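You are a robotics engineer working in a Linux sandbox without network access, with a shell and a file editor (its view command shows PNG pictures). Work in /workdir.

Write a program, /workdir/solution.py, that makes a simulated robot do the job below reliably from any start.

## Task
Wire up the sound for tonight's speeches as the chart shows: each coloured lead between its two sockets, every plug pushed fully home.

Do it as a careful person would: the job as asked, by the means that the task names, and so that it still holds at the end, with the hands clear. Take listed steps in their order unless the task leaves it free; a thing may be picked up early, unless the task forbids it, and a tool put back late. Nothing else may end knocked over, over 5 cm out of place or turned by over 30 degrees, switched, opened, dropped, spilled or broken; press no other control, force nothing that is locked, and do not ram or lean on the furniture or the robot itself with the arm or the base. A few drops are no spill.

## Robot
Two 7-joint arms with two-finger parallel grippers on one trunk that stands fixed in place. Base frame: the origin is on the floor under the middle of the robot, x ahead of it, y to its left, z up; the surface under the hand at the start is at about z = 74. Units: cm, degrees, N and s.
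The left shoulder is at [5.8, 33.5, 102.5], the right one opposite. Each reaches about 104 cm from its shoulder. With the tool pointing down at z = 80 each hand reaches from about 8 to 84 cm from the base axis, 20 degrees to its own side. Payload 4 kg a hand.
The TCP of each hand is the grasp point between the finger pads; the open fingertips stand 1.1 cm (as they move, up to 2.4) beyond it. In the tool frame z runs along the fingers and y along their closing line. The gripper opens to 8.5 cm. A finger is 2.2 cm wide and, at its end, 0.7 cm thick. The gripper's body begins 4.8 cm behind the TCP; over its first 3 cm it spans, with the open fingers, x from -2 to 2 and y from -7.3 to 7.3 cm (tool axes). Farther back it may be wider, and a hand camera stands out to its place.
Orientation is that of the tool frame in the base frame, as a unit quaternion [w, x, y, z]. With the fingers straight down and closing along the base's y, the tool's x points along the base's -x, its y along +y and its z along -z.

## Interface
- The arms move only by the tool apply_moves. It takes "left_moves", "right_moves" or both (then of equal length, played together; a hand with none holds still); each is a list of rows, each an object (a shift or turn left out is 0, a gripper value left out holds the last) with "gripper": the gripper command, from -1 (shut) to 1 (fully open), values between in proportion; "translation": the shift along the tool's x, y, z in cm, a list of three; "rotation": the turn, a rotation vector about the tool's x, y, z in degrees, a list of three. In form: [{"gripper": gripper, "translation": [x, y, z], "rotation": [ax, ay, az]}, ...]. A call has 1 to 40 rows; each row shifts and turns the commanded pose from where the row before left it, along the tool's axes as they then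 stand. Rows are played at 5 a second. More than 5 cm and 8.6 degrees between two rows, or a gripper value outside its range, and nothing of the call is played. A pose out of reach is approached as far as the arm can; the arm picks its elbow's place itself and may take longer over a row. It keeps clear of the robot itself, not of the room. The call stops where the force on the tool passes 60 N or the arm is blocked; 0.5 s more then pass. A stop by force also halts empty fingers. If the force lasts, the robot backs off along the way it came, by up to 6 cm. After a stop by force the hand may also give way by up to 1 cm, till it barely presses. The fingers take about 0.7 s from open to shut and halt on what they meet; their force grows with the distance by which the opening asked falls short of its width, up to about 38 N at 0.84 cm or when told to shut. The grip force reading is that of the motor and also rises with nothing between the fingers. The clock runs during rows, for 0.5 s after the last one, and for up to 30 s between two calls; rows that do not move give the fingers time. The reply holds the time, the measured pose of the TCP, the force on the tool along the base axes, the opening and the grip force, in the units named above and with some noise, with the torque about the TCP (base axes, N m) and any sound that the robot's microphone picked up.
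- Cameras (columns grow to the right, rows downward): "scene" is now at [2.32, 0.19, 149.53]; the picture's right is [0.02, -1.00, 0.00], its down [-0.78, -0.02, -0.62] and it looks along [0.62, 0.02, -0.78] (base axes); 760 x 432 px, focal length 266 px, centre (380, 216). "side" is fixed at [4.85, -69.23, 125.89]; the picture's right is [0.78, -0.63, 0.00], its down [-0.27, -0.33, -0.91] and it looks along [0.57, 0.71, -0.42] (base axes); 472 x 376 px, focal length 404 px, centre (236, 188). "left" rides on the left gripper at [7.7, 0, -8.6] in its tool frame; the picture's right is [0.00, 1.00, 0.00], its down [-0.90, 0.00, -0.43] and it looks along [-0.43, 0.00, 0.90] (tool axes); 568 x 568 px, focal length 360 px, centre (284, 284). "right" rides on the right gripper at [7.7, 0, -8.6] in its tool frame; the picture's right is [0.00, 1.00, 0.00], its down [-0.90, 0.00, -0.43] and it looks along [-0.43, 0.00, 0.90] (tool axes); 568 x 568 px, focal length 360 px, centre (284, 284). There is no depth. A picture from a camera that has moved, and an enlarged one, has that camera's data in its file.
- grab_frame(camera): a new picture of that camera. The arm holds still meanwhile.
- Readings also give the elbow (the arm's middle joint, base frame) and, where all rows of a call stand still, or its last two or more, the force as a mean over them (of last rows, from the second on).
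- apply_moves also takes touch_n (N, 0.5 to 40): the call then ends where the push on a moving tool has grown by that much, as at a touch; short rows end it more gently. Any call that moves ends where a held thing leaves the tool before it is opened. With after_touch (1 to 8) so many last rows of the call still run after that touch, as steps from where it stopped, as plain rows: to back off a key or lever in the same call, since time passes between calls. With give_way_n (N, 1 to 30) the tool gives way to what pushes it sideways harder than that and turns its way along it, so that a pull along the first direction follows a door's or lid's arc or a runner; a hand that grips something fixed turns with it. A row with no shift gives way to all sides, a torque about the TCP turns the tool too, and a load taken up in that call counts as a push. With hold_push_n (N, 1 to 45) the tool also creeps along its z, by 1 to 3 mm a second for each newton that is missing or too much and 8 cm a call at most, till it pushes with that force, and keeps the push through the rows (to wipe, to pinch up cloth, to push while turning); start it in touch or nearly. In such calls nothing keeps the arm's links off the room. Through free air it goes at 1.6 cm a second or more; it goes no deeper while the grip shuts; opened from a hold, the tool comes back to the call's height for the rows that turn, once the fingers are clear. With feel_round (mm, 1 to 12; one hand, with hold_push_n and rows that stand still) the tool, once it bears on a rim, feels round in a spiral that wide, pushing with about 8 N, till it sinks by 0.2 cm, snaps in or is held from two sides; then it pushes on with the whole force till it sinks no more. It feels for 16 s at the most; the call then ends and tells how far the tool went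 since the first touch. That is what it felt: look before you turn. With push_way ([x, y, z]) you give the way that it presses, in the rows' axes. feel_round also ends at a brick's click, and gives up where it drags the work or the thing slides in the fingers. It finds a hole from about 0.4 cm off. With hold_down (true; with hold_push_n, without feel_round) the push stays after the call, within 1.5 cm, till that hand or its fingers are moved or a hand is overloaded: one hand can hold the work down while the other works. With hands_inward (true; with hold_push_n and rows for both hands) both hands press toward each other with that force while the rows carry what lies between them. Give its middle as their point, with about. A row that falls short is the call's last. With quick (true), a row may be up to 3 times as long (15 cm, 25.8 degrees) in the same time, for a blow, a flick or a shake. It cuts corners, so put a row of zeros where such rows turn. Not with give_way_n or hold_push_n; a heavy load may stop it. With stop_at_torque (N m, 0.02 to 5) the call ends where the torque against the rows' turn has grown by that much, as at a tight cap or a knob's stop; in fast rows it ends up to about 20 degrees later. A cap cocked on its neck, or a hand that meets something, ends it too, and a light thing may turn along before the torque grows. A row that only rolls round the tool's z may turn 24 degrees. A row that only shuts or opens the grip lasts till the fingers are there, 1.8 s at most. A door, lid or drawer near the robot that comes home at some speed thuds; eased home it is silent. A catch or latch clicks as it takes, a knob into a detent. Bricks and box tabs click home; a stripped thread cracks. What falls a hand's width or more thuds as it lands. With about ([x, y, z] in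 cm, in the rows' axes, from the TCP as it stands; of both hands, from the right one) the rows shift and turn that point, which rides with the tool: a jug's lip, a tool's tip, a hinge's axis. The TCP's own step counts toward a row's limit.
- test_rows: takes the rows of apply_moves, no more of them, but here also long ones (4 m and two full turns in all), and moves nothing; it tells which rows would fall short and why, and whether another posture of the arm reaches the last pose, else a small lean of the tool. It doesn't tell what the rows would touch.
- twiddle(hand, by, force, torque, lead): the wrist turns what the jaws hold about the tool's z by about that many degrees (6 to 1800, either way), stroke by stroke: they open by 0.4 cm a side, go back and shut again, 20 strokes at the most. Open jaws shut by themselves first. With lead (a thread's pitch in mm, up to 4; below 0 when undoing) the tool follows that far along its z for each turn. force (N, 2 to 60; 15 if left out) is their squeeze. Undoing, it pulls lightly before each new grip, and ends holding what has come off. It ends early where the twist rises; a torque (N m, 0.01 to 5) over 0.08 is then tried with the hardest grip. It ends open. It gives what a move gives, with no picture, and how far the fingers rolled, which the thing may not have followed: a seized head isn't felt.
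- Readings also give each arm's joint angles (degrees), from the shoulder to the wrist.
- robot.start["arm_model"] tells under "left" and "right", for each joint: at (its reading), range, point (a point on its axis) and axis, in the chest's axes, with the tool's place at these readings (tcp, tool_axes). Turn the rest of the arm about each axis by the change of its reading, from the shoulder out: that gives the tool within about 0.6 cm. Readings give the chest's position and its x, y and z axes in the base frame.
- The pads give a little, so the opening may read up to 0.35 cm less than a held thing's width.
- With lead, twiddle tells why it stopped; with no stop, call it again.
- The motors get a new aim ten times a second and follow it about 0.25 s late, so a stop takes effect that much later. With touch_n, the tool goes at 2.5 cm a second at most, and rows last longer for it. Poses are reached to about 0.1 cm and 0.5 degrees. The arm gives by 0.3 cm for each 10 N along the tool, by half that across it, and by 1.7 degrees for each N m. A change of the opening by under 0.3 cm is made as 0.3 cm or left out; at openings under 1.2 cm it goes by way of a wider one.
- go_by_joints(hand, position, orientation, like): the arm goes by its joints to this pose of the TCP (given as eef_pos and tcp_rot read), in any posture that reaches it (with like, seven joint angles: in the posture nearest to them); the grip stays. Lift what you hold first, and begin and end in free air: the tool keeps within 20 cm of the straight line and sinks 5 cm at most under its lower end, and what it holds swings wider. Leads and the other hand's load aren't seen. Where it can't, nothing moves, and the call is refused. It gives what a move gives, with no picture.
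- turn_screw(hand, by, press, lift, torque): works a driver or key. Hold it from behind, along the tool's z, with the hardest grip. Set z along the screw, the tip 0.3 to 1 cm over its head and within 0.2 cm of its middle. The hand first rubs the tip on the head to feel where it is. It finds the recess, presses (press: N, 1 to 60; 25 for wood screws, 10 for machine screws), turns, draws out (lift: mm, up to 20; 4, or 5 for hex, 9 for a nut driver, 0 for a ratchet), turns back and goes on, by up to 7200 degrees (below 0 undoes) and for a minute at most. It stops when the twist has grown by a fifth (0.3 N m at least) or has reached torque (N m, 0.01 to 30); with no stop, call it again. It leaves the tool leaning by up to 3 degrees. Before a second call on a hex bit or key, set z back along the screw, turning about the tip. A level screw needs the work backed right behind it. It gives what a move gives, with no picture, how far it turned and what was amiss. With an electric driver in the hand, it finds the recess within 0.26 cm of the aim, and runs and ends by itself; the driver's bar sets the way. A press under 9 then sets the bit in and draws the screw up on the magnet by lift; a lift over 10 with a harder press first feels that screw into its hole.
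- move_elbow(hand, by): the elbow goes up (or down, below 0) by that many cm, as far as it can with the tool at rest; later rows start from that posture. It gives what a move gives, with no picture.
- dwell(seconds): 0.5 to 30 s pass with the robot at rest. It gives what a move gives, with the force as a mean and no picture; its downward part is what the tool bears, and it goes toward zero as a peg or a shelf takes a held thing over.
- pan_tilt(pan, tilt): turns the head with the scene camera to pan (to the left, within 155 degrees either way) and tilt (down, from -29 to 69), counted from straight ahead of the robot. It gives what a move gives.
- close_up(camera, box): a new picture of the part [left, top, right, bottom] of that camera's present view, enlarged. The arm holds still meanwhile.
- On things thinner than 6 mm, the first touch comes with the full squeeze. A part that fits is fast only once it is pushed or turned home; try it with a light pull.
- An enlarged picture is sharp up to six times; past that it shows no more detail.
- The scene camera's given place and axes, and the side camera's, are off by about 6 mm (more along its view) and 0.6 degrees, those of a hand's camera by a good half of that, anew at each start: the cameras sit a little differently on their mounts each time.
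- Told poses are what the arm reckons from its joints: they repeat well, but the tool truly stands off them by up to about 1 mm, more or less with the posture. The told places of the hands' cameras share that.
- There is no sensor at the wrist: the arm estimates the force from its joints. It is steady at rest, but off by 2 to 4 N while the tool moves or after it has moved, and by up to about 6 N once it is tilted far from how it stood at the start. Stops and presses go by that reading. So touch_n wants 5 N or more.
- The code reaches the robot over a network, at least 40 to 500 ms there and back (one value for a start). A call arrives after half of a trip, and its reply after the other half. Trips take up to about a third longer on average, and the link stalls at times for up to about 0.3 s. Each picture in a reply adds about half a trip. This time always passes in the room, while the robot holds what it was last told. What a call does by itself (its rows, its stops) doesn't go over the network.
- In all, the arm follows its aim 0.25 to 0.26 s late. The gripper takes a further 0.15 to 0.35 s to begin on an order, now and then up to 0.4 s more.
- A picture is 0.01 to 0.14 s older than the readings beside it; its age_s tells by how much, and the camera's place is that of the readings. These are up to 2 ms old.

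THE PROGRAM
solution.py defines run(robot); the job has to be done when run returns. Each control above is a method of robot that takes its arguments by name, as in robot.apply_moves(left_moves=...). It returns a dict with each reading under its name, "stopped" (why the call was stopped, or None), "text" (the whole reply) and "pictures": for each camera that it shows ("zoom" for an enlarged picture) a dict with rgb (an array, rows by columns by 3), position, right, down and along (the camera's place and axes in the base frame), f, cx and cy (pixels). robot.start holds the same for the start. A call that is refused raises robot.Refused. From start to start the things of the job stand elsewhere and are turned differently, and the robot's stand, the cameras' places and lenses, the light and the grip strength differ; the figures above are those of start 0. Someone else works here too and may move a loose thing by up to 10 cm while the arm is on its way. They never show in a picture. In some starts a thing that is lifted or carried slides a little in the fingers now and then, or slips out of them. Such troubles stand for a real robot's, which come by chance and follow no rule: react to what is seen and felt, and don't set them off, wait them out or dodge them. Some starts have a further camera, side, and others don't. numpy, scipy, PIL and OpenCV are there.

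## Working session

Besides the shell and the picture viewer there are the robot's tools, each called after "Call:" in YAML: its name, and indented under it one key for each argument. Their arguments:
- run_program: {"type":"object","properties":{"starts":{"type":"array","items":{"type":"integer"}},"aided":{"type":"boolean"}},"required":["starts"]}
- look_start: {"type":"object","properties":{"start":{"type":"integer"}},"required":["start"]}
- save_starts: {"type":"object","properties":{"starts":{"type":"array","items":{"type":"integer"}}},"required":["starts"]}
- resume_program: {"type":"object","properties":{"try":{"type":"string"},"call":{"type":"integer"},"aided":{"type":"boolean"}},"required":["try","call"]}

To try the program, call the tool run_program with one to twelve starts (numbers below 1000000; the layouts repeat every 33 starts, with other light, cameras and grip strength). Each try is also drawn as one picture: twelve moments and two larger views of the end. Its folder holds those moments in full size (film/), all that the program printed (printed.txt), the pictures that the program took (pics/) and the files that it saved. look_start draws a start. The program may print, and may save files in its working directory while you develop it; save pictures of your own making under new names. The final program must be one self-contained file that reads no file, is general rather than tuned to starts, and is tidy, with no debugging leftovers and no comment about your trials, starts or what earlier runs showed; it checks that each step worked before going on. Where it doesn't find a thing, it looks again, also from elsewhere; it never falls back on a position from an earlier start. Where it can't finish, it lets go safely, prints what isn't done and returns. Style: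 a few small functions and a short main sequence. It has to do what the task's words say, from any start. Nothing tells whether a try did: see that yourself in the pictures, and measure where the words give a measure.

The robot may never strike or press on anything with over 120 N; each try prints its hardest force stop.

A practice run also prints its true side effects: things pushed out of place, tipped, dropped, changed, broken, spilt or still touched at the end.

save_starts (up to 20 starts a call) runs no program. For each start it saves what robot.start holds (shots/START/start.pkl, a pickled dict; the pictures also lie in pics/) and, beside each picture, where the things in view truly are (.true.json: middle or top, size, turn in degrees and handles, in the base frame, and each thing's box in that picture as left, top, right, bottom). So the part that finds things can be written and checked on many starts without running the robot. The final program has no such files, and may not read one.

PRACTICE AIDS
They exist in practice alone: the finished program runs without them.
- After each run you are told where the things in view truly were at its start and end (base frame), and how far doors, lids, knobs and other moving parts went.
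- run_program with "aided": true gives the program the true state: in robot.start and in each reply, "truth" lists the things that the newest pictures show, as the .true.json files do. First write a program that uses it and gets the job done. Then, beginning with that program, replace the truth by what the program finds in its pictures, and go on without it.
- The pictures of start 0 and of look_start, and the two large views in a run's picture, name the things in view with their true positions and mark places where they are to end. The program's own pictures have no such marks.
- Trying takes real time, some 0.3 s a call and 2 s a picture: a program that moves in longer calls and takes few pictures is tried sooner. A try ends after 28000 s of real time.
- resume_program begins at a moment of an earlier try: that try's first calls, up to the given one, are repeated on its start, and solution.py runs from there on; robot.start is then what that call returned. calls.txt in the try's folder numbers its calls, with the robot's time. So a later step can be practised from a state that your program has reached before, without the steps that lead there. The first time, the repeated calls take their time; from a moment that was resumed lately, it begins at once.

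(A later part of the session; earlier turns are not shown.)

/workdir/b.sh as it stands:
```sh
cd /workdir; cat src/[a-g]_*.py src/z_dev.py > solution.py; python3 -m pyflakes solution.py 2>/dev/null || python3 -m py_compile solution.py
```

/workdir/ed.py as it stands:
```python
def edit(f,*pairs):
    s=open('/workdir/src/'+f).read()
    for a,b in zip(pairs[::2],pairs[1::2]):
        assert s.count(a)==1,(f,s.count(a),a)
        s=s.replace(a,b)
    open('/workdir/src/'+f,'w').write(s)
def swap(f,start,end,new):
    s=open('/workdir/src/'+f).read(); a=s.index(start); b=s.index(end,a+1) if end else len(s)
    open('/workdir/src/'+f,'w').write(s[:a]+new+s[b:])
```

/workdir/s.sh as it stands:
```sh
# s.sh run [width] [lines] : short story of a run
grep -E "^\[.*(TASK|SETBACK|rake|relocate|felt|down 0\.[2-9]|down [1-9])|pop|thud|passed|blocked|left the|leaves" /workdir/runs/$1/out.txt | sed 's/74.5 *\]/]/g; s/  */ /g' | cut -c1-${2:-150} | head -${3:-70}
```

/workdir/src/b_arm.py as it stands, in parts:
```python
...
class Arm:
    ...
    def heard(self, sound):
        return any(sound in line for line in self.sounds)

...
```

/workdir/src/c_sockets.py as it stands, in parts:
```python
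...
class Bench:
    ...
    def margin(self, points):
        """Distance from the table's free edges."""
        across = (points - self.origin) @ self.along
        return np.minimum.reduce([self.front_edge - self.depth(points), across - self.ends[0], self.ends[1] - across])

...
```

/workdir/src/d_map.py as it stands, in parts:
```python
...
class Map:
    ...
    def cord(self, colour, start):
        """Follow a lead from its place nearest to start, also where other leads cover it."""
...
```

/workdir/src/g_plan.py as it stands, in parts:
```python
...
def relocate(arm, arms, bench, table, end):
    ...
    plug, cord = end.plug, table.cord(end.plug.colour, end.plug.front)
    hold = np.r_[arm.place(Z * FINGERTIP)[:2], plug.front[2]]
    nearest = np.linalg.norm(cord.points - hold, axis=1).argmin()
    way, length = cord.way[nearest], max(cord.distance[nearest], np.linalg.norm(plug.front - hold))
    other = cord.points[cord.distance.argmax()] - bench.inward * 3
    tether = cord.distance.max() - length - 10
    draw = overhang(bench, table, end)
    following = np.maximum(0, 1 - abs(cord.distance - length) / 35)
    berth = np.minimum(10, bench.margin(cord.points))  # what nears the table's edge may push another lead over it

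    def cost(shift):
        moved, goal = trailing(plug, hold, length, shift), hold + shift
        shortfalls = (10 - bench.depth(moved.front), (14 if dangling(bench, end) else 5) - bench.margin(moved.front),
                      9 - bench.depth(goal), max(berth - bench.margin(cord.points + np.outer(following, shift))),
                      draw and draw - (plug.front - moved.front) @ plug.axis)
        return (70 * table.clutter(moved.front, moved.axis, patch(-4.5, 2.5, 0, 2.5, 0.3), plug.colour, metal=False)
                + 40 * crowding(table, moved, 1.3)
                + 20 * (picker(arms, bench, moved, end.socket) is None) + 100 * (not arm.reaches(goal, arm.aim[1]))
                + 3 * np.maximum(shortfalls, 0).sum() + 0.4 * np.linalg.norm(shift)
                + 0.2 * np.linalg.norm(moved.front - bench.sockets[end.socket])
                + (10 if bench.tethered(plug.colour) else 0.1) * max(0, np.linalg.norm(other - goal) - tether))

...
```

View /workdir/v/a.png

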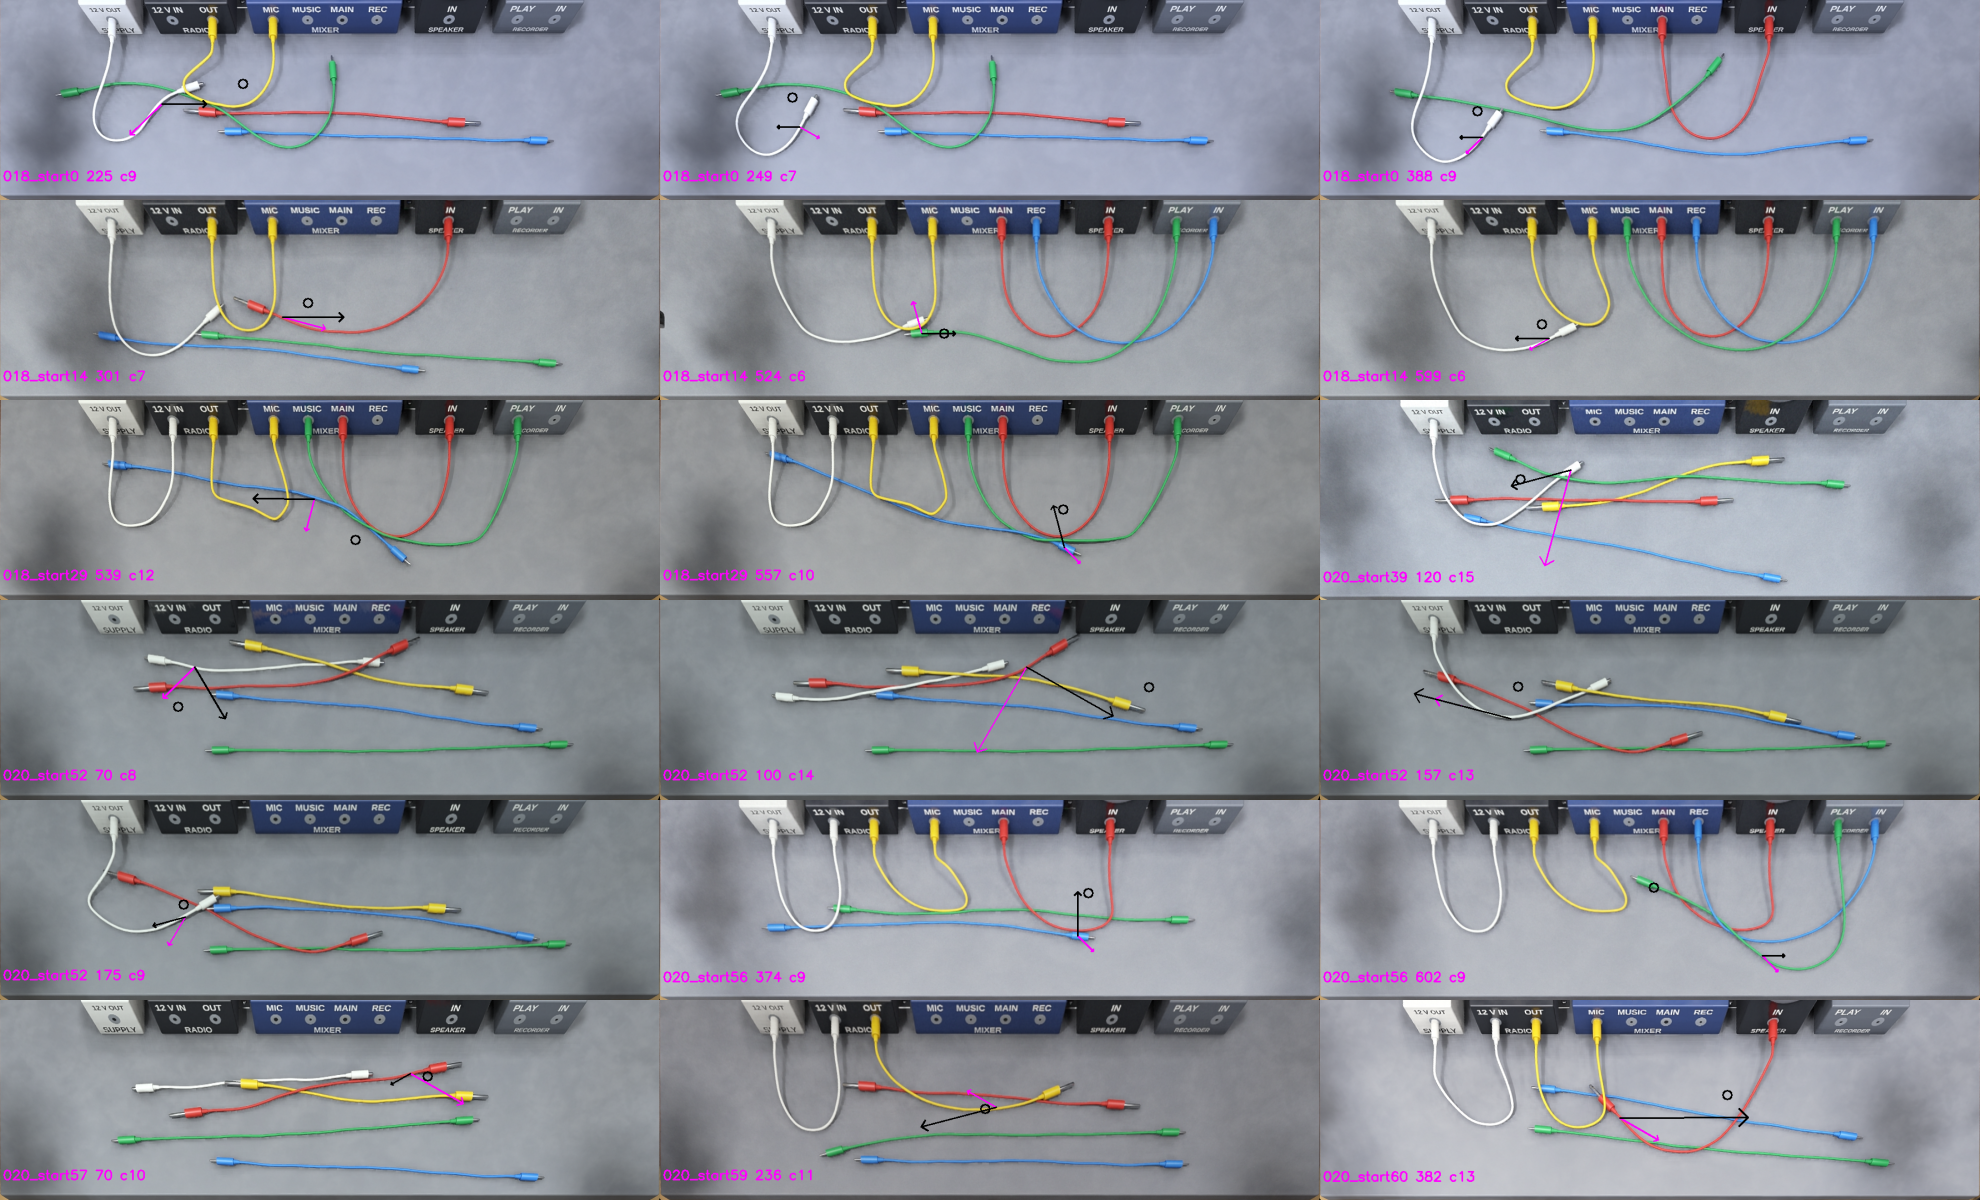

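```bash
cd /workdir && cat > p.py <<'E'
from ed import *
edit('g_plan.py','''    berth = np.minimum(10, bench.margin(cord.points))  # what nears the table's edge may push another lead over it
''','''    margins = bench.margin(cord.points)
    berth = np.minimum(margins, np.clip(margins - 3, 4, 9))  # a cord that nears the edge may push another over it
''','''+ 0.4 * np.linalg.norm(shift)
''','''+ 0.5 * np.linalg.norm(shift) + 0.4 * (length > 4) * max(0, shift @ way)
''')
E
python3 p.py; sh b.sh; python3 t15.py '020*' '018*'
```

```text
66 11
```

View /workdir/v/a.png

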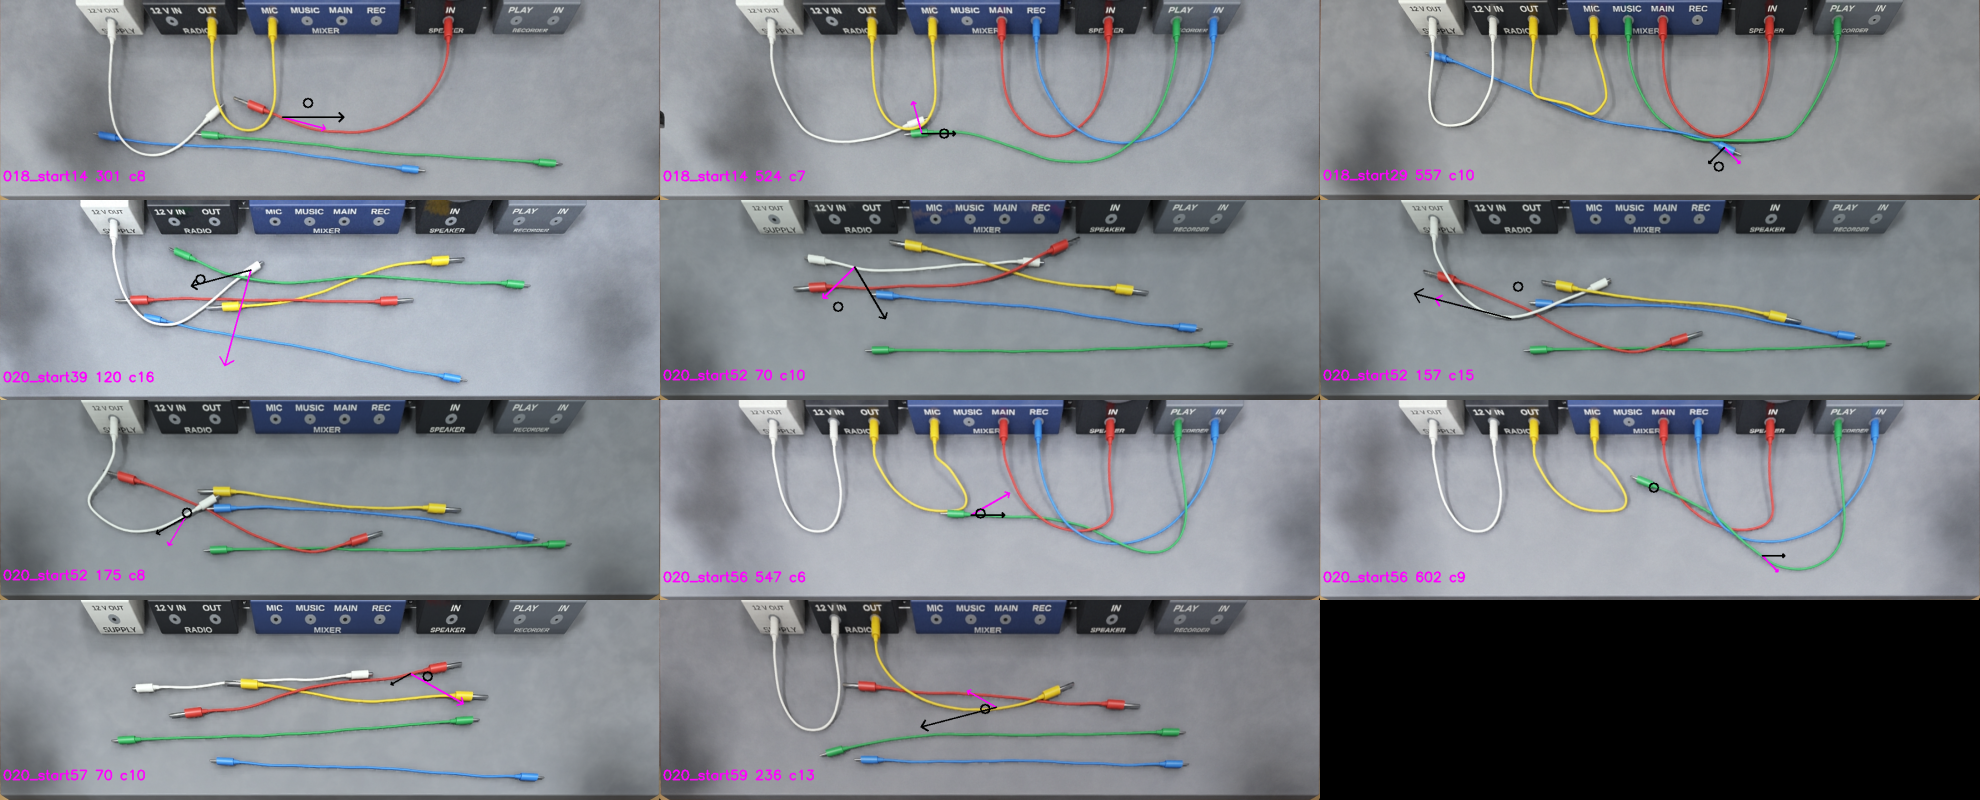

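```bash
cd /workdir && sed -i 's/np.clip(margins - 3, 4, 9))/np.clip(margins - 3, 4, 11))/' src/g_plan.py && sh b.sh
```

```text
(no output)
```

Call:
run_program:
  starts: [39,72,87,85,86,66,67,73,95,98,70,75]
  aided: false

```text
start 39: the program ran to its end; ended at 1029 s after 602 calls; force stops 0; side effects: none; picture: runs/021_start39/film.png
truly, at the start (base frame, cm): white lead middle [53.7, 18.2, 74.3]; white plug middle [51.6, 37.4, 74.6], turned -175.0 degrees; white plug middle [55.5, -1.0, 74.6], turned 5.0 degrees; yellow lead middle [50.3, -3.0, 74.3]; yellow plug middle [46.6, 16.7, 74.7], turned 180.0 degrees; yellow plug middle [54.7, -22.7, 74.7], turned 4.0 degrees; red lead middle [47.3, 9.7, 74.4]; red plug middle [47.1, 33.0, 74.7], turned 1.0 degrees; red plug middle [47.0, -13.6, 74.7], turned -178.0 degrees; green lead middle [54.3, -5.4, 74.5]; green plug middle [58.8, 24.6, 74.6], turned -2.0 degrees; green plug middle [53.5, -35.5, 74.6], turned -176.0 degrees; blue lead middle [38.6, 2.9, 74.3]; blue plug middle [43.8, 29.9, 74.6], turned 168.0 degrees; blue plug middle [33.0, -24.1, 74.6], turned -11.0 degrees
truly, at the end (base frame, cm): white lead middle [47.8, 30.0, 75.6]; white plug middle [58.0, 35.5, 77.2], turned 86.0 degrees; white plug middle [58.0, 25.0, 77.2], turned 89.0 degrees; yellow lead middle [48.4, 11.0, 75.5]; yellow plug middle [59.0, 18.0, 77.2], turned -61.0 degrees; yellow plug middle [59.0, 7.5, 77.2], turned -91.0 degrees; red lead middle [46.8, -14.0, 75.6]; red plug middle [59.0, -4.5, 77.2], turned -90.0 degrees; red plug middle [59.0, -23.0, 77.2], turned -90.0 degrees; green lead middle [45.3, -18.6, 75.4]; green plug middle [58.2, 1.5, 77.2], turned 91.0 degrees;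 green plug middle [58.2, -34.8, 77.2], turned 92.0 degrees; blue lead middle [45.9, -24.3, 75.3]; blue plug middle [58.2, -10.5, 77.2], turned -78.0 degrees; blue plug middle [58.2, -41.2, 77.2], turned 92.0 degrees
All five leads are wired as the chart shows, every plug fully home.

start 72: the program ran to its end; ended at 1190 s after 715 calls; force stops 0; side effects: none; picture: runs/021_start72/film.png
truly, at the start (base frame, cm): white lead middle [53.7, 18.2, 74.3]; white plug middle [51.6, 37.4, 74.6], turned -175.0 degrees; white plug middle [55.5, -1.0, 74.6], turned 5.0 degrees; yellow lead middle [50.3, -3.0, 74.3]; yellow plug middle [46.6, 16.7, 74.7], turned 180.0 degrees; yellow plug middle [54.7, -22.7, 74.7], turned 4.0 degrees; red lead middle [47.3, 9.7, 74.4]; red plug middle [47.1, 33.0, 74.7], turned 1.0 degrees; red plug middle [47.0, -13.6, 74.7], turned -178.0 degrees; green lead middle [54.3, -5.4, 74.5]; green plug middle [58.8, 24.6, 74.6], turned -2.0 degrees; green plug middle [53.5, -35.5, 74.6], turned -176.0 degrees; blue lead middle [38.6, 2.9, 74.3]; blue plug middle [43.8, 29.9, 74.6], turned 168.0 degrees; blue plug middle [33.0, -24.1, 74.6], turned -11.0 degrees
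truly, at the end (base frame, cm): white lead middle [47.9, 29.3, 75.5]; white plug middle [58.0, 35.5, 77.2], turned -84.0 degrees; white plug middle [58.0, 25.0, 77.2], turned -90.0 degrees; yellow lead middle [48.3, 11.1, 75.6]; yellow plug middle [59.0, 18.0, 77.2], turned -63.0 degrees; yellow plug middle [59.0, 7.5, 77.2], turned -91.0 degrees; red lead middle [46.8, -13.4, 75.8]; red plug middle [59.0, -4.5, 77.2], turned -90.0 degrees; red plug middle [59.0, -23.0, 77.2], turned -90.0 degrees; green lead middle [45.4, -18.8, 75.2]; green plug middle [58.2, 1.5, 77.2], turned 86.0 degrees; green plug middle [58.2, -34.8, 77.2], turned -92.0 degrees; blue lead middle [45.8, -24.7, 75.4]; blue plug middle [58.2, -10.5, 77.2], turned 89.0 degrees; blue plug middle [58.2, -41.2, 77.2], turned 90.0 degrees
Setback: the white plug does not go fully home.
All five leads are wired as the chart shows, every plug fully home.

start 87: the program ran to its end; ended at 909 s after 601 calls; force stops 0; side effects: none; picture: runs/021_start87/film.png
truly, at the start (base frame, cm): white lead middle [41.4, 15.3, 74.5]; white plug middle [46.7, 32.6, 74.6], turned -4.0 degrees; white plug middle [27.5, 6.9, 73.1], turned 158.0 degrees; yellow lead middle [47.4, -6.3, 74.5]; yellow plug middle [37.5, 9.8, 75.3], turned -61.0 degrees; yellow plug middle [43.2, -23.3, 75.1], turned 74.0 degrees; red lead middle [47.8, 7.2, 74.5]; red plug middle [50.1, 29.8, 74.7], turned -6.0 degrees; red plug middle [36.3, -11.3, 74.7], turned 127.0 degrees; green lead middle [45.3, -8.4, 74.2]; green plug middle [41.7, 21.9, 74.6], turned 7.0 degrees; green plug middle [49.1, -38.7, 74.6], turned -174.0 degrees; blue lead middle [39.4, 0.8, 74.3]; blue plug middle [35.9,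 28.0, 74.6], turned -173.0 degrees; blue plug middle [42.7, -26.5, 74.6], turned 9.0 degrees
truly, at the end (base frame, cm): white lead middle [47.8, 40.2, 75.8]; white plug middle [58.0, 45.5, 77.2], turned 90.0 degrees; white plug middle [58.0, 35.0, 77.2], turned 90.0 degrees; yellow lead middle [48.4, 20.9, 76.1]; yellow plug middle [59.0, 28.0, 77.2], turned -90.0 degrees; yellow plug middle [59.0, 17.5, 77.2], turned -90.0 degrees; red lead middle [46.8, -3.3, 75.8]; red plug middle [59.0, 5.5, 77.2], turned -108.0 degrees; red plug middle [59.0, -13.0, 77.2], turned -89.0 degrees; green lead middle [44.8, -6.1, 75.1]; green plug middle [58.2, 11.5, 77.2], turned -86.0 degrees; green plug middle [58.2, -24.8, 77.2], turned -92.0 degrees; blue lead middle [45.7, -16.3, 75.4]; blue plug middle [58.2, -0.5, 77.2], turned -88.0 degrees; blue plug middle [58.2, -31.2, 77.2], turned 95.0 degrees
All five leads are wired as the chart shows, every plug fully home.

start 85: the program ran to its end; ended at 1126 s after 669 calls; force stops 0; side effects: none; picture: runs/021_start85/film.png
truly, at the start (base frame, cm): white lead middle [63.4, 9.8, 74.3]; white plug middle [64.4, 29.0, 74.6], turned 171.0 degrees; white plug middle [63.9, -9.4, 74.6], turned -2.0 degrees; yellow lead middle [62.4, -7.1, 74.4]; yellow plug middle [67.0, 12.6, 74.7], turned 169.0 degrees; yellow plug middle [58.7, -27.0, 74.7], turned -8.0 degrees; red lead middle [60.7, 6.7, 74.5]; red plug middle [59.3, 29.8, 74.7], turned -177.0 degrees; red plug middle [66.9, -15.2, 74.8], turned 14.0 degrees; green lead middle [48.2, -12.6, 74.2]; green plug middle [47.9, 17.9, 74.6], turned 1.0 degrees; green plug middle [48.8, -43.1, 74.6], turned -180.0 degrees; blue lead middle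 [55.4, -10.3, 74.3]; blue plug middle [58.0, 17.0, 74.6], turned -4.0 degrees; blue plug middle [51.9, -37.6, 74.6], turned 173.0 degrees
truly, at the end (base frame, cm): white lead middle [58.4, 31.7, 75.8]; white plug middle [67.9, 35.6, 77.2], turned 94.0 degrees; white plug middle [68.0, 25.0, 77.2], turned 90.0 degrees; yellow lead middle [58.3, 10.6, 75.7]; yellow plug middle [69.0, 18.0, 77.2], turned -90.0 degrees; yellow plug middle [69.0, 7.5, 77.2], turned -90.0 degrees; red lead middle [56.9, -12.6, 75.4]; red plug middle [69.0, -4.5, 77.2], turned -89.0 degrees; red plug middle [69.0, -23.0, 77.2], turned -92.0 degrees; green lead middle [54.7, -16.9, 75.2]; green plug middle [68.2, 1.5, 77.2], turned -89.0 degrees; green plug middle [68.2, -34.8, 77.2], turned -98.0 degrees; blue lead middle [56.3, -27.3, 75.2]; blue plug middle [68.2, -10.5, 77.2], turned -89.0 degrees; blue plug middle [68.2, -41.2, 77.2], turned 104.0 degrees
Setback: something lies under the fingers.
All five leads are wired as the chart shows, every plug fully home.

start 86: the program ran to its end; ended at 1051 s after 649 calls; force stops 0; side effects: none; picture: runs/021_start86/film.png
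truly, at the start (base frame, cm): white lead middle [55.9, 0.1, 74.3]; white plug middle [54.6, 19.3, 74.6], turned -179.0 degrees; white plug middle [57.0, -19.1, 74.6], turned 4.0 degrees; yellow lead middle [53.7, -17.9, 74.3]; yellow plug middle [55.0, 2.4, 74.7], turned 177.0 degrees; yellow plug middle [52.9, -38.2, 74.7], turned -2.0 degrees; red lead middle [46.8, -3.5, 74.3]; red plug middle [49.6, 19.7, 74.7], turned 172.0 degrees; red plug middle [43.7, -26.6, 74.7], turned -7.0 degrees; green lead middle [50.6, -19.3, 74.6]; green plug middle [56.7, 10.5, 74.8], turned -22.0 degrees; green plug middle [45.3, -49.3, 74.6], turned 171.0 degrees; blue lead middle [36.2, -14.9, 74.3]; blue plug middle [34.9, 12.5, 74.6], turned -178.0 degrees; blue plug middle [37.3, -42.4, 74.6], turned 3.0 degrees
truly, at the end (base frame, cm): white lead middle [47.8, 20.0, 75.5]; white plug middle [58.0, 25.5, 77.2], turned -87.0 degrees; white plug middle [58.0, 15.0, 77.2], turned -89.0 degrees; yellow lead middle [48.0, 1.7, 75.6]; yellow plug middle [59.0, 8.0, 77.2], turned -90.0 degrees; yellow plug middle [59.0, -2.5, 77.2], turned -90.0 degrees; red lead middle [46.9, -22.5, 75.5]; red plug middle [59.0, -14.5, 77.2], turned -88.0 degrees; red plug middle [59.0, -33.0, 77.2], turned -91.0 degrees; green lead middle [45.3, -28.5, 75.2]; green plug middle [58.2, -8.5, 77.2], turned 90.0 degrees; green plug middle [58.2, -44.8, 77.2], turned 90.0 degrees; blue lead middle [45.9, -34.3, 75.4]; blue plug middle [58.2, -20.5, 77.2], turned -89.0 degrees; blue plug middle [58.2, -51.2, 77.2], turned -110.0 degrees
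Setback: something lies under the fingers.
All five leads are wired as the chart shows, every plug fully home.

start 66: the program ran to its end; ended at 1134 s after 612 calls; force stops 0; side effects: none; picture: runs/021_start66/film.png
truly, at the start (base frame, cm): white lead middle [56.3, 14.9, 74.4]; white plug middle [51.0, 33.5, 74.6], turned -161.0 degrees; white plug middle [61.4, -3.6, 74.6], turned 16.0 degrees; yellow lead middle [56.3, -8.4, 74.5]; yellow plug middle [60.9, 11.2, 74.7], turned 166.0 degrees; yellow plug middle [57.4, -28.1, 74.7], turned 15.0 degrees; red lead middle [50.5, 2.2, 74.3]; red plug middle [50.7, 25.5, 74.7], turned 5.0 degrees; red plug middle [48.6, -21.0, 74.7], turned 176.0 degrees; green lead middle [54.2, 12.5, 74.2]; green plug middle [50.9, 42.5, 74.6], turned 12.0 degrees; green plug middle [61.8, -16.4, 74.6], turned -160.0 degrees; blue lead middle [45.7, -7.1, 74.3]; blue plug middle [46.4, 20.4, 74.6], turned 178.0 degrees; blue plug middle [44.8, -34.5, 74.6], turned -1.0 degrees
truly, at the end (base frame, cm): white lead middle [52.8, 34.9, 75.7]; white plug middle [63.0, 40.5, 77.2], turned 90.0 degrees; white plug middle [63.0, 30.0, 77.2], turned 90.0 degrees; yellow lead middle [52.9, 16.8, 75.9]; yellow plug middle [64.0, 23.0, 77.2], turned -90.0 degrees; yellow plug middle [64.0, 12.5, 77.2], turned -89.0 degrees; red lead middle [51.8, -8.2, 75.5]; red plug middle [64.0, 0.5, 77.2], turned -90.0 degrees; red plug middle [64.0, -18.0, 77.2], turned -90.0 degrees; green lead middle [50.4, -13.8, 75.2]; green plug middle [63.2, 6.5, 77.2], turned -92.0 degrees; green plug middle [63.2, -29.8, 77.2], turned -92.0 degrees; blue lead middle [51.0, -19.3, 75.3]; blue plug middle [63.2, -5.5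, 77.2], turned -83.0 degrees; blue plug middle [63.2, -36.2, 77.2], turned 92.0 degrees
All five leads are wired as the chart shows, every plug fully home.

start 67: the program ran to its end; ended at 954 s after 597 calls; force stops 0; side effects: none; picture: runs/021_start67/film.png
truly, at the start (base frame, cm): white lead middle [60.1, 2.1, 74.3]; white plug middle [56.3, 20.4, 74.6], turned -159.0 degrees; white plug middle [56.9, -16.4, 74.6], turned -18.0 degrees; yellow lead middle [53.0, -23.8, 74.3]; yellow plug middle [53.4, -3.5, 74.7], turned 179.0 degrees; yellow plug middle [53.2, -44.1, 74.7], turned 0.0 degrees; red lead middle [61.5, -15.3, 74.4]; red plug middle [53.4, 5.2, 74.7], turned 38.0 degrees; red plug middle [59.1, -37.7, 74.7], turned 166.0 degrees; green lead middle [49.9, -1.6, 74.2]; green plug middle [49.3, 28.9, 74.6], turned 2.0 degrees; green plug middle [50.8, -32.1, 74.6], turned -179.0 degrees; blue lead middle [39.7, -5.0, 74.3]; blue plug middle [39.1, 22.5, 74.6], turned -180.0 degrees; blue plug middle [40.0, -32.5, 74.6], turned 2.0 degrees
truly, at the end (base frame, cm): white lead middle [53.0, 21.5, 75.6]; white plug middle [63.0, 25.5, 77.2], turned 86.0 degrees; white plug middle [63.0, 15.0, 77.2], turned -90.0 degrees; yellow lead middle [52.9, 2.3, 75.6]; yellow plug middle [64.0, 8.0, 77.2], turned 88.0 degrees; yellow plug middle [64.0, -2.5, 77.2], turned -90.0 degrees; red lead middle [52.0, -23.4, 75.4]; red plug middle [64.0, -14.5, 77.2], turned -87.0 degrees; red plug middle [64.0, -33.0, 77.2], turned 91.0 degrees; green lead middle [50.3, -28.7, 75.2]; green plug middle [63.2, -8.5, 77.2], turned 89.0 degrees; green plug middle [63.2, -44.8, 77.2], turned 94.0 degrees; blue lead middle [51.1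, -34.1, 75.3]; blue plug middle [63.2, -20.5, 77.2], turned -89.0 degrees; blue plug middle [63.2, -51.2, 77.2], turned -92.0 degrees
All five leads are wired as the chart shows, every plug fully home.

start 73: the program ran to its end; ended at 849 s after 557 calls; force stops 0; side effects: none; picture: runs/021_start73/film.png
truly, at the start (base frame, cm): white lead middle [52.3, 15.8, 74.3]; white plug middle [49.2, 34.8, 74.6], turned -172.0 degrees; white plug middle [55.2, -3.3, 74.6], turned 10.0 degrees; yellow lead middle [48.8, -6.8, 74.3]; yellow plug middle [47.7, 13.5, 74.7], turned -176.0 degrees; yellow plug middle [50.6, -27.0, 74.7], turned 5.0 degrees; red lead middle [58.9, 7.6, 74.3]; red plug middle [61.1, 30.7, 74.7], turned 174.0 degrees; red plug middle [56.5, -15.6, 74.7], turned -5.0 degrees; green lead middle [43.6, -1.5, 74.2]; green plug middle [44.4, 29.0, 74.6], turned -1.0 degrees; green plug middle [43.1, -32.0, 74.6], turned 178.0 degrees; blue lead middle [40.8, 12.6, 74.3]; blue plug middle [42.8, 40.0, 74.6], turned 175.0 degrees; blue plug middle [38.5, -14.8, 74.6], turned -4.0 degrees
truly, at the end (base frame, cm): white lead middle [52.8, 35.3, 75.6]; white plug middle [63.0, 40.5, 77.2], turned 88.0 degrees; white plug middle [63.0, 30.0, 77.2], turned -93.0 degrees; yellow lead middle [52.8, 17.9, 75.6]; yellow plug middle [64.0, 23.0, 77.2], turned 89.0 degrees; yellow plug middle [64.0, 12.5, 77.2], turned -90.0 degrees; red lead middle [51.9, -9.2, 75.4]; red plug middle [64.0, 0.5, 77.2], turned -90.0 degrees; red plug middle [64.0, -18.0, 77.2], turned 91.0 degrees; green lead middle [49.7, -11.9, 75.3]; green plug middle [63.2, 6.5, 77.2], turned -92.0 degrees; green plug middle [63.2, -29.8, 77.2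], turned -93.0 degrees; blue lead middle [50.6, -21.0, 75.3]; blue plug middle [63.2, -5.5, 77.2], turned -88.0 degrees; blue plug middle [63.2, -36.2, 77.2], turned 93.0 degrees
All five leads are wired as the chart shows, every plug fully home.

start 95: the program ran to its end; ended at 1154 s after 747 calls; force stops 0; side effects: none; picture: runs/021_start95/film.png
truly, at the start (base frame, cm): white lead middle [58.0, 15.0, 74.5]; white plug middle [53.3, 33.4, 74.6], turned -177.0 degrees; white plug middle [61.1, -3.8, 74.6], turned 0.0 degrees; yellow lead middle [62.7, -8.9, 74.3]; yellow plug middle [65.2, 11.2, 74.7], turned 173.0 degrees; yellow plug middle [60.6, -29.1, 74.7], turned -6.0 degrees; red lead middle [59.0, 12.3, 74.5]; red plug middle [59.0, 35.6, 74.7], turned -175.0 degrees; red plug middle [56.2, -10.8, 74.7], turned -15.0 degrees; green lead middle [55.9, -2.3, 74.3]; green plug middle [67.3, 25.7, 74.6], turned 151.0 degrees; green plug middle [48.6, -31.8, 74.6], turned -13.0 degrees; blue lead middle [58.3, 14.3, 74.3]; blue plug middle [63.5, 40.9, 74.6], turned -11.0 degrees; blue plug middle [45.5, -9.0, 74.6], turned 138.0 degrees
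truly, at the end (base frame, cm): white lead middle [57.8, 35.2, 75.6]; white plug middle [68.0, 40.5, 77.2], turned 87.0 degrees; white plug middle [68.0, 30.0, 77.2], turned 88.0 degrees; yellow lead middle [58.0, 16.9, 75.8]; yellow plug middle [69.0, 23.0, 77.2], turned 90.0 degrees; yellow plug middle [69.0, 12.5, 77.2], turned 90.0 degrees; red lead middle [57.1, -8.7, 75.4]; red plug middle [69.0, 0.5, 77.2], turned -86.0 degrees; red plug middle [69.0, -18.0, 77.2], turned 92.0 degrees; green lead middle [55.4, -12.7, 75.1]; green plug middle [68.2, 6.5, 77.2], turned 85.0 degrees; green plug middle [68.2, -29.8, 77.2], turned -91.0 degrees; blue lead middle [55.5, -20.9, 75.5]; blue plug middle [68.2, -5.5, 77.2], turned 89.0 degrees; blue plug middle [68.2, -36.2, 77.2], turned 88.0 degrees
Setback: something lies under the fingers.
Setback: something lies under the fingers.
All five leads are wired as the chart shows, every plug fully home.

start 98: the program ran to its end; ended at 965 s after 579 calls; force stops 0; side effects: none; picture: runs/021_start98/film.png
truly, at the start (base frame, cm): white lead middle [60.1, 23.0, 74.3]; white plug middle [61.4, 42.2, 74.6], turned 175.0 degrees; white plug middle [58.5, 3.8, 74.6], turned -4.0 degrees; yellow lead middle [50.1, -5.8, 74.3]; yellow plug middle [52.2, 14.4, 74.7], turned 174.0 degrees; yellow plug middle [48.5, -26.1, 74.7], turned -5.0 degrees; red lead middle [50.2, 18.5, 74.3]; red plug middle [53.0, 41.7, 74.7], turned 172.0 degrees; red plug middle [47.2, -4.6, 74.7], turned -7.0 degrees; green lead middle [53.7, -13.5, 74.2]; green plug middle [55.9, 16.9, 74.6], turned -3.0 degrees; green plug middle [51.7, -43.9, 74.6], turned 176.0 degrees; blue lead middle [44.7, 11.6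, 74.3]; blue plug middle [48.9, 38.8, 74.6], turned 170.0 degrees; blue plug middle [40.3, -15.5, 74.6], turned -8.0 degrees
truly, at the end (base frame, cm): white lead middle [52.9, 34.6, 75.7]; white plug middle [63.0, 40.5, 77.2], turned 89.0 degrees; white plug middle [62.9, 30.0, 77.3], turned 85.0 degrees; yellow lead middle [52.8, 17.4, 75.6]; yellow plug middle [64.0, 23.0, 77.2], turned 89.0 degrees; yellow plug middle [64.0, 12.5, 77.2], turned -91.0 degrees; red lead middle [52.0, -9.9, 75.4]; red plug middle [64.0, 0.5, 77.2], turned -89.0 degrees; red plug middle [64.0, -18.0, 77.2], turned 91.0 degrees; green lead middle [49.7, -11.3, 75.1]; green plug middle [63.2, 6.5, 77.2], turned -87.0 degrees; green plug middle [63.2, -29.8, 77.2], turned -85.0 degrees; blue lead middle [50.8, -21.3, 75.4]; blue plug middle [63.2, -5.5, 77.2], turned -83.0 degrees; blue plug middle [63.2, -36.2, 77.2], turned 92.0 degrees
All five leads are wired as the chart shows, every plug fully home.

start 70: the program ran to its end; ended at 1468 s after 748 calls; force stops 0; side effects: none; picture: runs/021_start70/film.png
truly, at the start (base frame, cm): white lead middle [59.7, 5.6, 74.4]; white plug middle [57.0, 24.7, 74.6], turned -172.0 degrees; white plug middle [62.6, -13.5, 74.6], turned 7.0 degrees; yellow lead middle [57.1, -13.3, 74.5]; yellow plug middle [50.6, 5.6, 74.7], turned 29.0 degrees; yellow plug middle [59.0, -33.4, 74.7], turned -179.0 degrees; red lead middle [57.2, 10.6, 74.3]; red plug middle [59.3, 33.8, 74.7], turned 177.0 degrees; red plug middle [55.4, -12.7, 74.7], turned -4.0 degrees; green lead middle [53.8, -9.5, 74.4]; green plug middle [52.3, 20.9, 74.6], turned 0.0 degrees; green plug middle [53.8, -40.0, 74.6], turned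 177.0 degrees; blue lead middle [50.5, -5.0, 74.3]; blue plug middle [45.7, 22.0, 74.6], turned -171.0 degrees; blue plug middle [56.6, -31.8, 74.6], turned 16.0 degrees
truly, at the end (base frame, cm): white lead middle [57.8, 30.2, 75.6]; white plug middle [68.0, 35.5, 77.2], turned 84.0 degrees; white plug middle [68.0, 25.0, 77.2], turned -98.0 degrees; yellow lead middle [58.9, 15.7, 75.6]; yellow plug middle [69.0, 18.0, 77.2], turned -90.0 degrees; yellow plug middle [69.0, 7.5, 77.2], turned -90.0 degrees; red lead middle [56.8, -13.6, 75.8]; red plug middle [69.0, -4.5, 77.2], turned 90.0 degrees; red plug middle [69.0, -23.0, 77.2], turned -92.0 degrees; green lead middle [54.9, -16.4, 75.1]; green plug middle [68.2, 1.5, 77.2], turned -89.0 degrees; green plug middle [68.2, -34.8, 77.2], turned -93.0 degrees; blue lead middle [55.7, -25.9, 75.3]; blue plug middle [68.2, -10.5, 77.2], turned -78.0 degrees; blue plug middle [68.2, -41.2, 77.2], turned 92.0 degrees
Setback: something lies under the fingers.
Setback: something lies under the fingers.
Setback: something lies under the fingers.
Setback: something lies under the fingers.
Setback: something lies under the fingers.
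All five leads are wired as the chart shows, every plug fully home.

start 75: the program ran to its end; ended at 1018 s after 665 calls; force stops 0; side effects: none; picture: runs/021_start75/film.png
truly, at the start (base frame, cm): white lead middle [60.1, 9.2, 74.3]; white plug middle [56.8, 28.2, 74.6], turned -171.0 degrees; white plug middle [63.1, -9.9, 74.6], turned 10.0 degrees; yellow lead middle [60.2, -16.2, 74.3]; yellow plug middle [57.4, 3.9, 74.7], turned -172.0 degrees; yellow plug middle [63.6, -36.2, 74.7], turned 9.0 degrees; red lead middle [63.3, -1.6, 74.3]; red plug middle [61.2, 21.6, 74.7], turned -176.0 degrees; red plug middle [65.1, -24.8, 74.7], turned 5.0 degrees; green lead middle [53.1, 6.2, 74.2]; green plug middle [55.8, 36.5, 74.6], turned -4.0 degrees; green plug middle [50.8, -24.2, 74.6], turned 175.0 degrees; blue lead middle [44.2, 13.4, 74.3]; blue plug middle [42.9, 40.9, 74.6], turned -178.0 degrees; blue plug middle [45.1, -14.1, 74.6], turned 3.0 degrees
truly, at the end (base frame, cm): white lead middle [57.8, 35.2, 75.6]; white plug middle [68.0, 40.5, 77.2], turned 85.0 degrees; white plug middle [68.0, 30.0, 77.2], turned -23.0 degrees; yellow lead middle [57.8, 17.5, 75.6]; yellow plug middle [69.0, 23.0, 77.2], turned -89.0 degrees; yellow plug middle [69.0, 12.5, 77.2], turned -90.0 degrees; red lead middle [57.0, -9.0, 75.4]; red plug middle [69.0, 0.5, 77.2], turned -59.0 degrees; red plug middle [69.0, -18.0, 77.2], turned 91.0 degrees; green lead middle [55.3, -13.7, 75.3]; green plug middle [68.2, 6.5, 77.2], turned 93.0 degrees; green plug middle [68.2, -29.8, 77.2], turned 92.0 degrees; blue lead middle [56.2, -18.8, 75.3]; blue plug middle [68.2, -5.5, 77.2], turned 87.0 degrees; blue plug middle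 [68.2, -36.2, 77.2], turned 92.0 degrees
All five leads are wired as the chart shows, every plug fully home.
```

```bash
cd /workdir; for d in runs/021_*; do echo $d snaps $(grep -c "heard.*snap" $d/out.txt) other $(grep -o "heard[^:]*: [a-z ,]*" $d/out.txt | grep -v snap | sort | uniq -c | tr '\n' ' ') sleeve $(grep -c "\] sleeve" $d/out.txt) tasks $(grep -c TASK $d/out.txt) gaps $(grep "\] gap" $d/out.txt | tail -10 | awk '{printf "%s ",$3}'); done; sh s.sh 021_start70 130 60
```

```text
runs/021_start39 snaps 10 other sleeve 3 tasks 13 gaps -0.02 -0.02 -0.01 0.01 -0.05 0.01 0.01 0.0 0.01 0.02
runs/021_start66 snaps 10 other sleeve 4 tasks 13 gaps -0.02 -0.01 0.0 0.01 -0.03 0.0 -0.01 -0.01 -0.05 0.01
runs/021_start67 snaps 10 other sleeve 4 tasks 13 gaps -0.01 -0.01 0.0 -0.02 -0.03 -0.01 0.0 0.0 -0.01 -0.01
runs/021_start70 snaps 10 other sleeve 4 tasks 22 gaps -0.01 -0.02 -0.01 -0.01 0.01 -0.01 0.0 -0.02 -0.01 -0.0
runs/021_start72 snaps 10 other sleeve 6 tasks 14 gaps -0.01 -0.02 -0.0 -0.01 -0.03 -0.01 0.0 0.01 -0.01 -0.01
runs/021_start73 snaps 10 other sleeve 4 tasks 10 gaps -0.02 -0.0 -0.02 -0.01 -0.07 -0.01 -0.01 -0.01 -0.0 0.01
runs/021_start75 snaps 10 other sleeve 5 tasks 15 gaps -0.02 -0.03 -0.0 -0.01 -0.05 -0.0 0.01 0.01 -0.05 0.01
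runs/021_start85 snaps 10 other sleeve 2 tasks 19 gaps 0.12 0.0 -0.01 0.0 -0.05 -0.01 -0.0 -0.01 -0.05 0.01
runs/021_start86 snaps 10 other sleeve 4 tasks 16 gaps -0.01 -0.02 0.0 -0.0 -0.07 0.01 -0.01 -0.01 -0.06 -0.01
runs/021_start87 snaps 10 other sleeve 3 tasks 13 gaps -0.01 -0.02 0.0 -0.01 -0.0 0.01 -0.01 -0.01 -0.05 0.01
runs/021_start95 snaps 10 other sleeve 4 tasks 20 gaps -0.02 -0.01 -0.01 -0.01 0.01 0.0 -0.03 -0.02 -0.04 -0.01
runs/021_start98 snaps 10 other sleeve 2 tasks 13 gaps -0.02 -0.04 0.0 -0.01 -0.04 0.01 -0.02 -0.01 -0.04 -0.01
[70] TASK 2 yellow [50.59 6.11 ] 118.99 True left False 0
[76] down 0.36
[78] relocate left [51.28 4.63 ] 1.64 [ 1.04 -3.86 0. ] 15.77 [51.63 2.24 ]
[89] TASK 2 yellow [51.62 2.17 ] 121.99 True left False 0
[96] down 0.3
[146] TASK 3 yellow [ 55.03 -14.48 ] -80.01 True left True 0
[152] down 0.37
[153] SETBACK something lies under the fingers
[158] TASK 3 yellow [ 55.1 -14.48 ] -79.01 True left True 0
[165] down 0.36
[166] SETBACK something lies under the fingers
[171] TASK 3 yellow [ 54.92 -14.49 ] -82.01 True left True 0
[177] down 0.37
[178] SETBACK something lies under the fingers
[183] TASK 0 white [57.09 26.48 ] 96.99 True left False 0
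[190] down 0.34
[192] relocate left [57.06 24.49 ] 1.99 [-2.83 2.83 0. ] 6.65 [54.26 29.31 ]
[202] TASK 0 white [53.57 29.28 ] 97.99 True left False 0
[238] TASK 1 white [60.94 15.89 ] -42.01 True left False 3.26
[244] down 0.32
[247] relocate left [57.63 18.54 ] 4.24 [-4. 6.93 0. ] 14.03 [56.94 22.82 ]
[257] TASK 1 white [55.27 24.26 ] -34.01 True left False 0
[292] TASK 3 yellow [ 54.54 -14.5 ] -87.01 True left True 0
[299] down 1.37
[300] SETBACK something lies under the fingers
[305] TASK 9 blue [ 57.1 -33.44 ] -73.01 True right False 0
[312] down 0.32
[314] relocate right [ 56.32 -31.35 ] 2.24 [2. 3.46 0. ] 5.91 [ 59.1 -29.98 ]
[324] TASK 9 blue [ 59.3 -30.01 ] -69.01 True right False 0
[357] TASK 6 blue [49.14 7.34 ] 96.99 True right False 0
[395] TASK 3 yellow [ 54.92 -14.49 ] -82.01 True left True 7.22
[401] down 0.91
[402] SETBACK something lies under the fingers
[407] TASK 8 green [ 54.57 -41.67 ] -78.01 True right False 0
[444] TASK 4 green [52.63 19.59 ] 87.99 True left False 0
[483] TASK 7 red [ 56.27 -13.15 ] -86.01 True right True 0
[491] relocate left [56.97 15. ] 28.16 [4. 6.93 0. ] 11.19 [57.23 -5.98 ]
[501] TASK 7 red [56.16 -5.88 ] -100.01 True right False 0
[557] TASK 5 red [54.19 -1.76 ] 92.99 True right True 0
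[566] relocate right [ 50.67 -14.35 ] 13.55 [ 9. -15.59 0. ] 13.21 [ 57.08 -16.64 ]
[576] TASK 5 red [ 56.38 -14.26 ] 73.99 True right False 0
[595] felt [ 1.82 -0.01 -0.03] []
[631] TASK 3 yellow [ 51.48 -14.53 ] -101.01 True left True 17.12
[639] relocate left [54.45 0.06 ] 14.89 [ 4.66 17.39 0. ] 11.97 [55.65 2.97 ]
[649] TASK 3 yellow [56.08 0.69 ] -70.01 True left False 0
```

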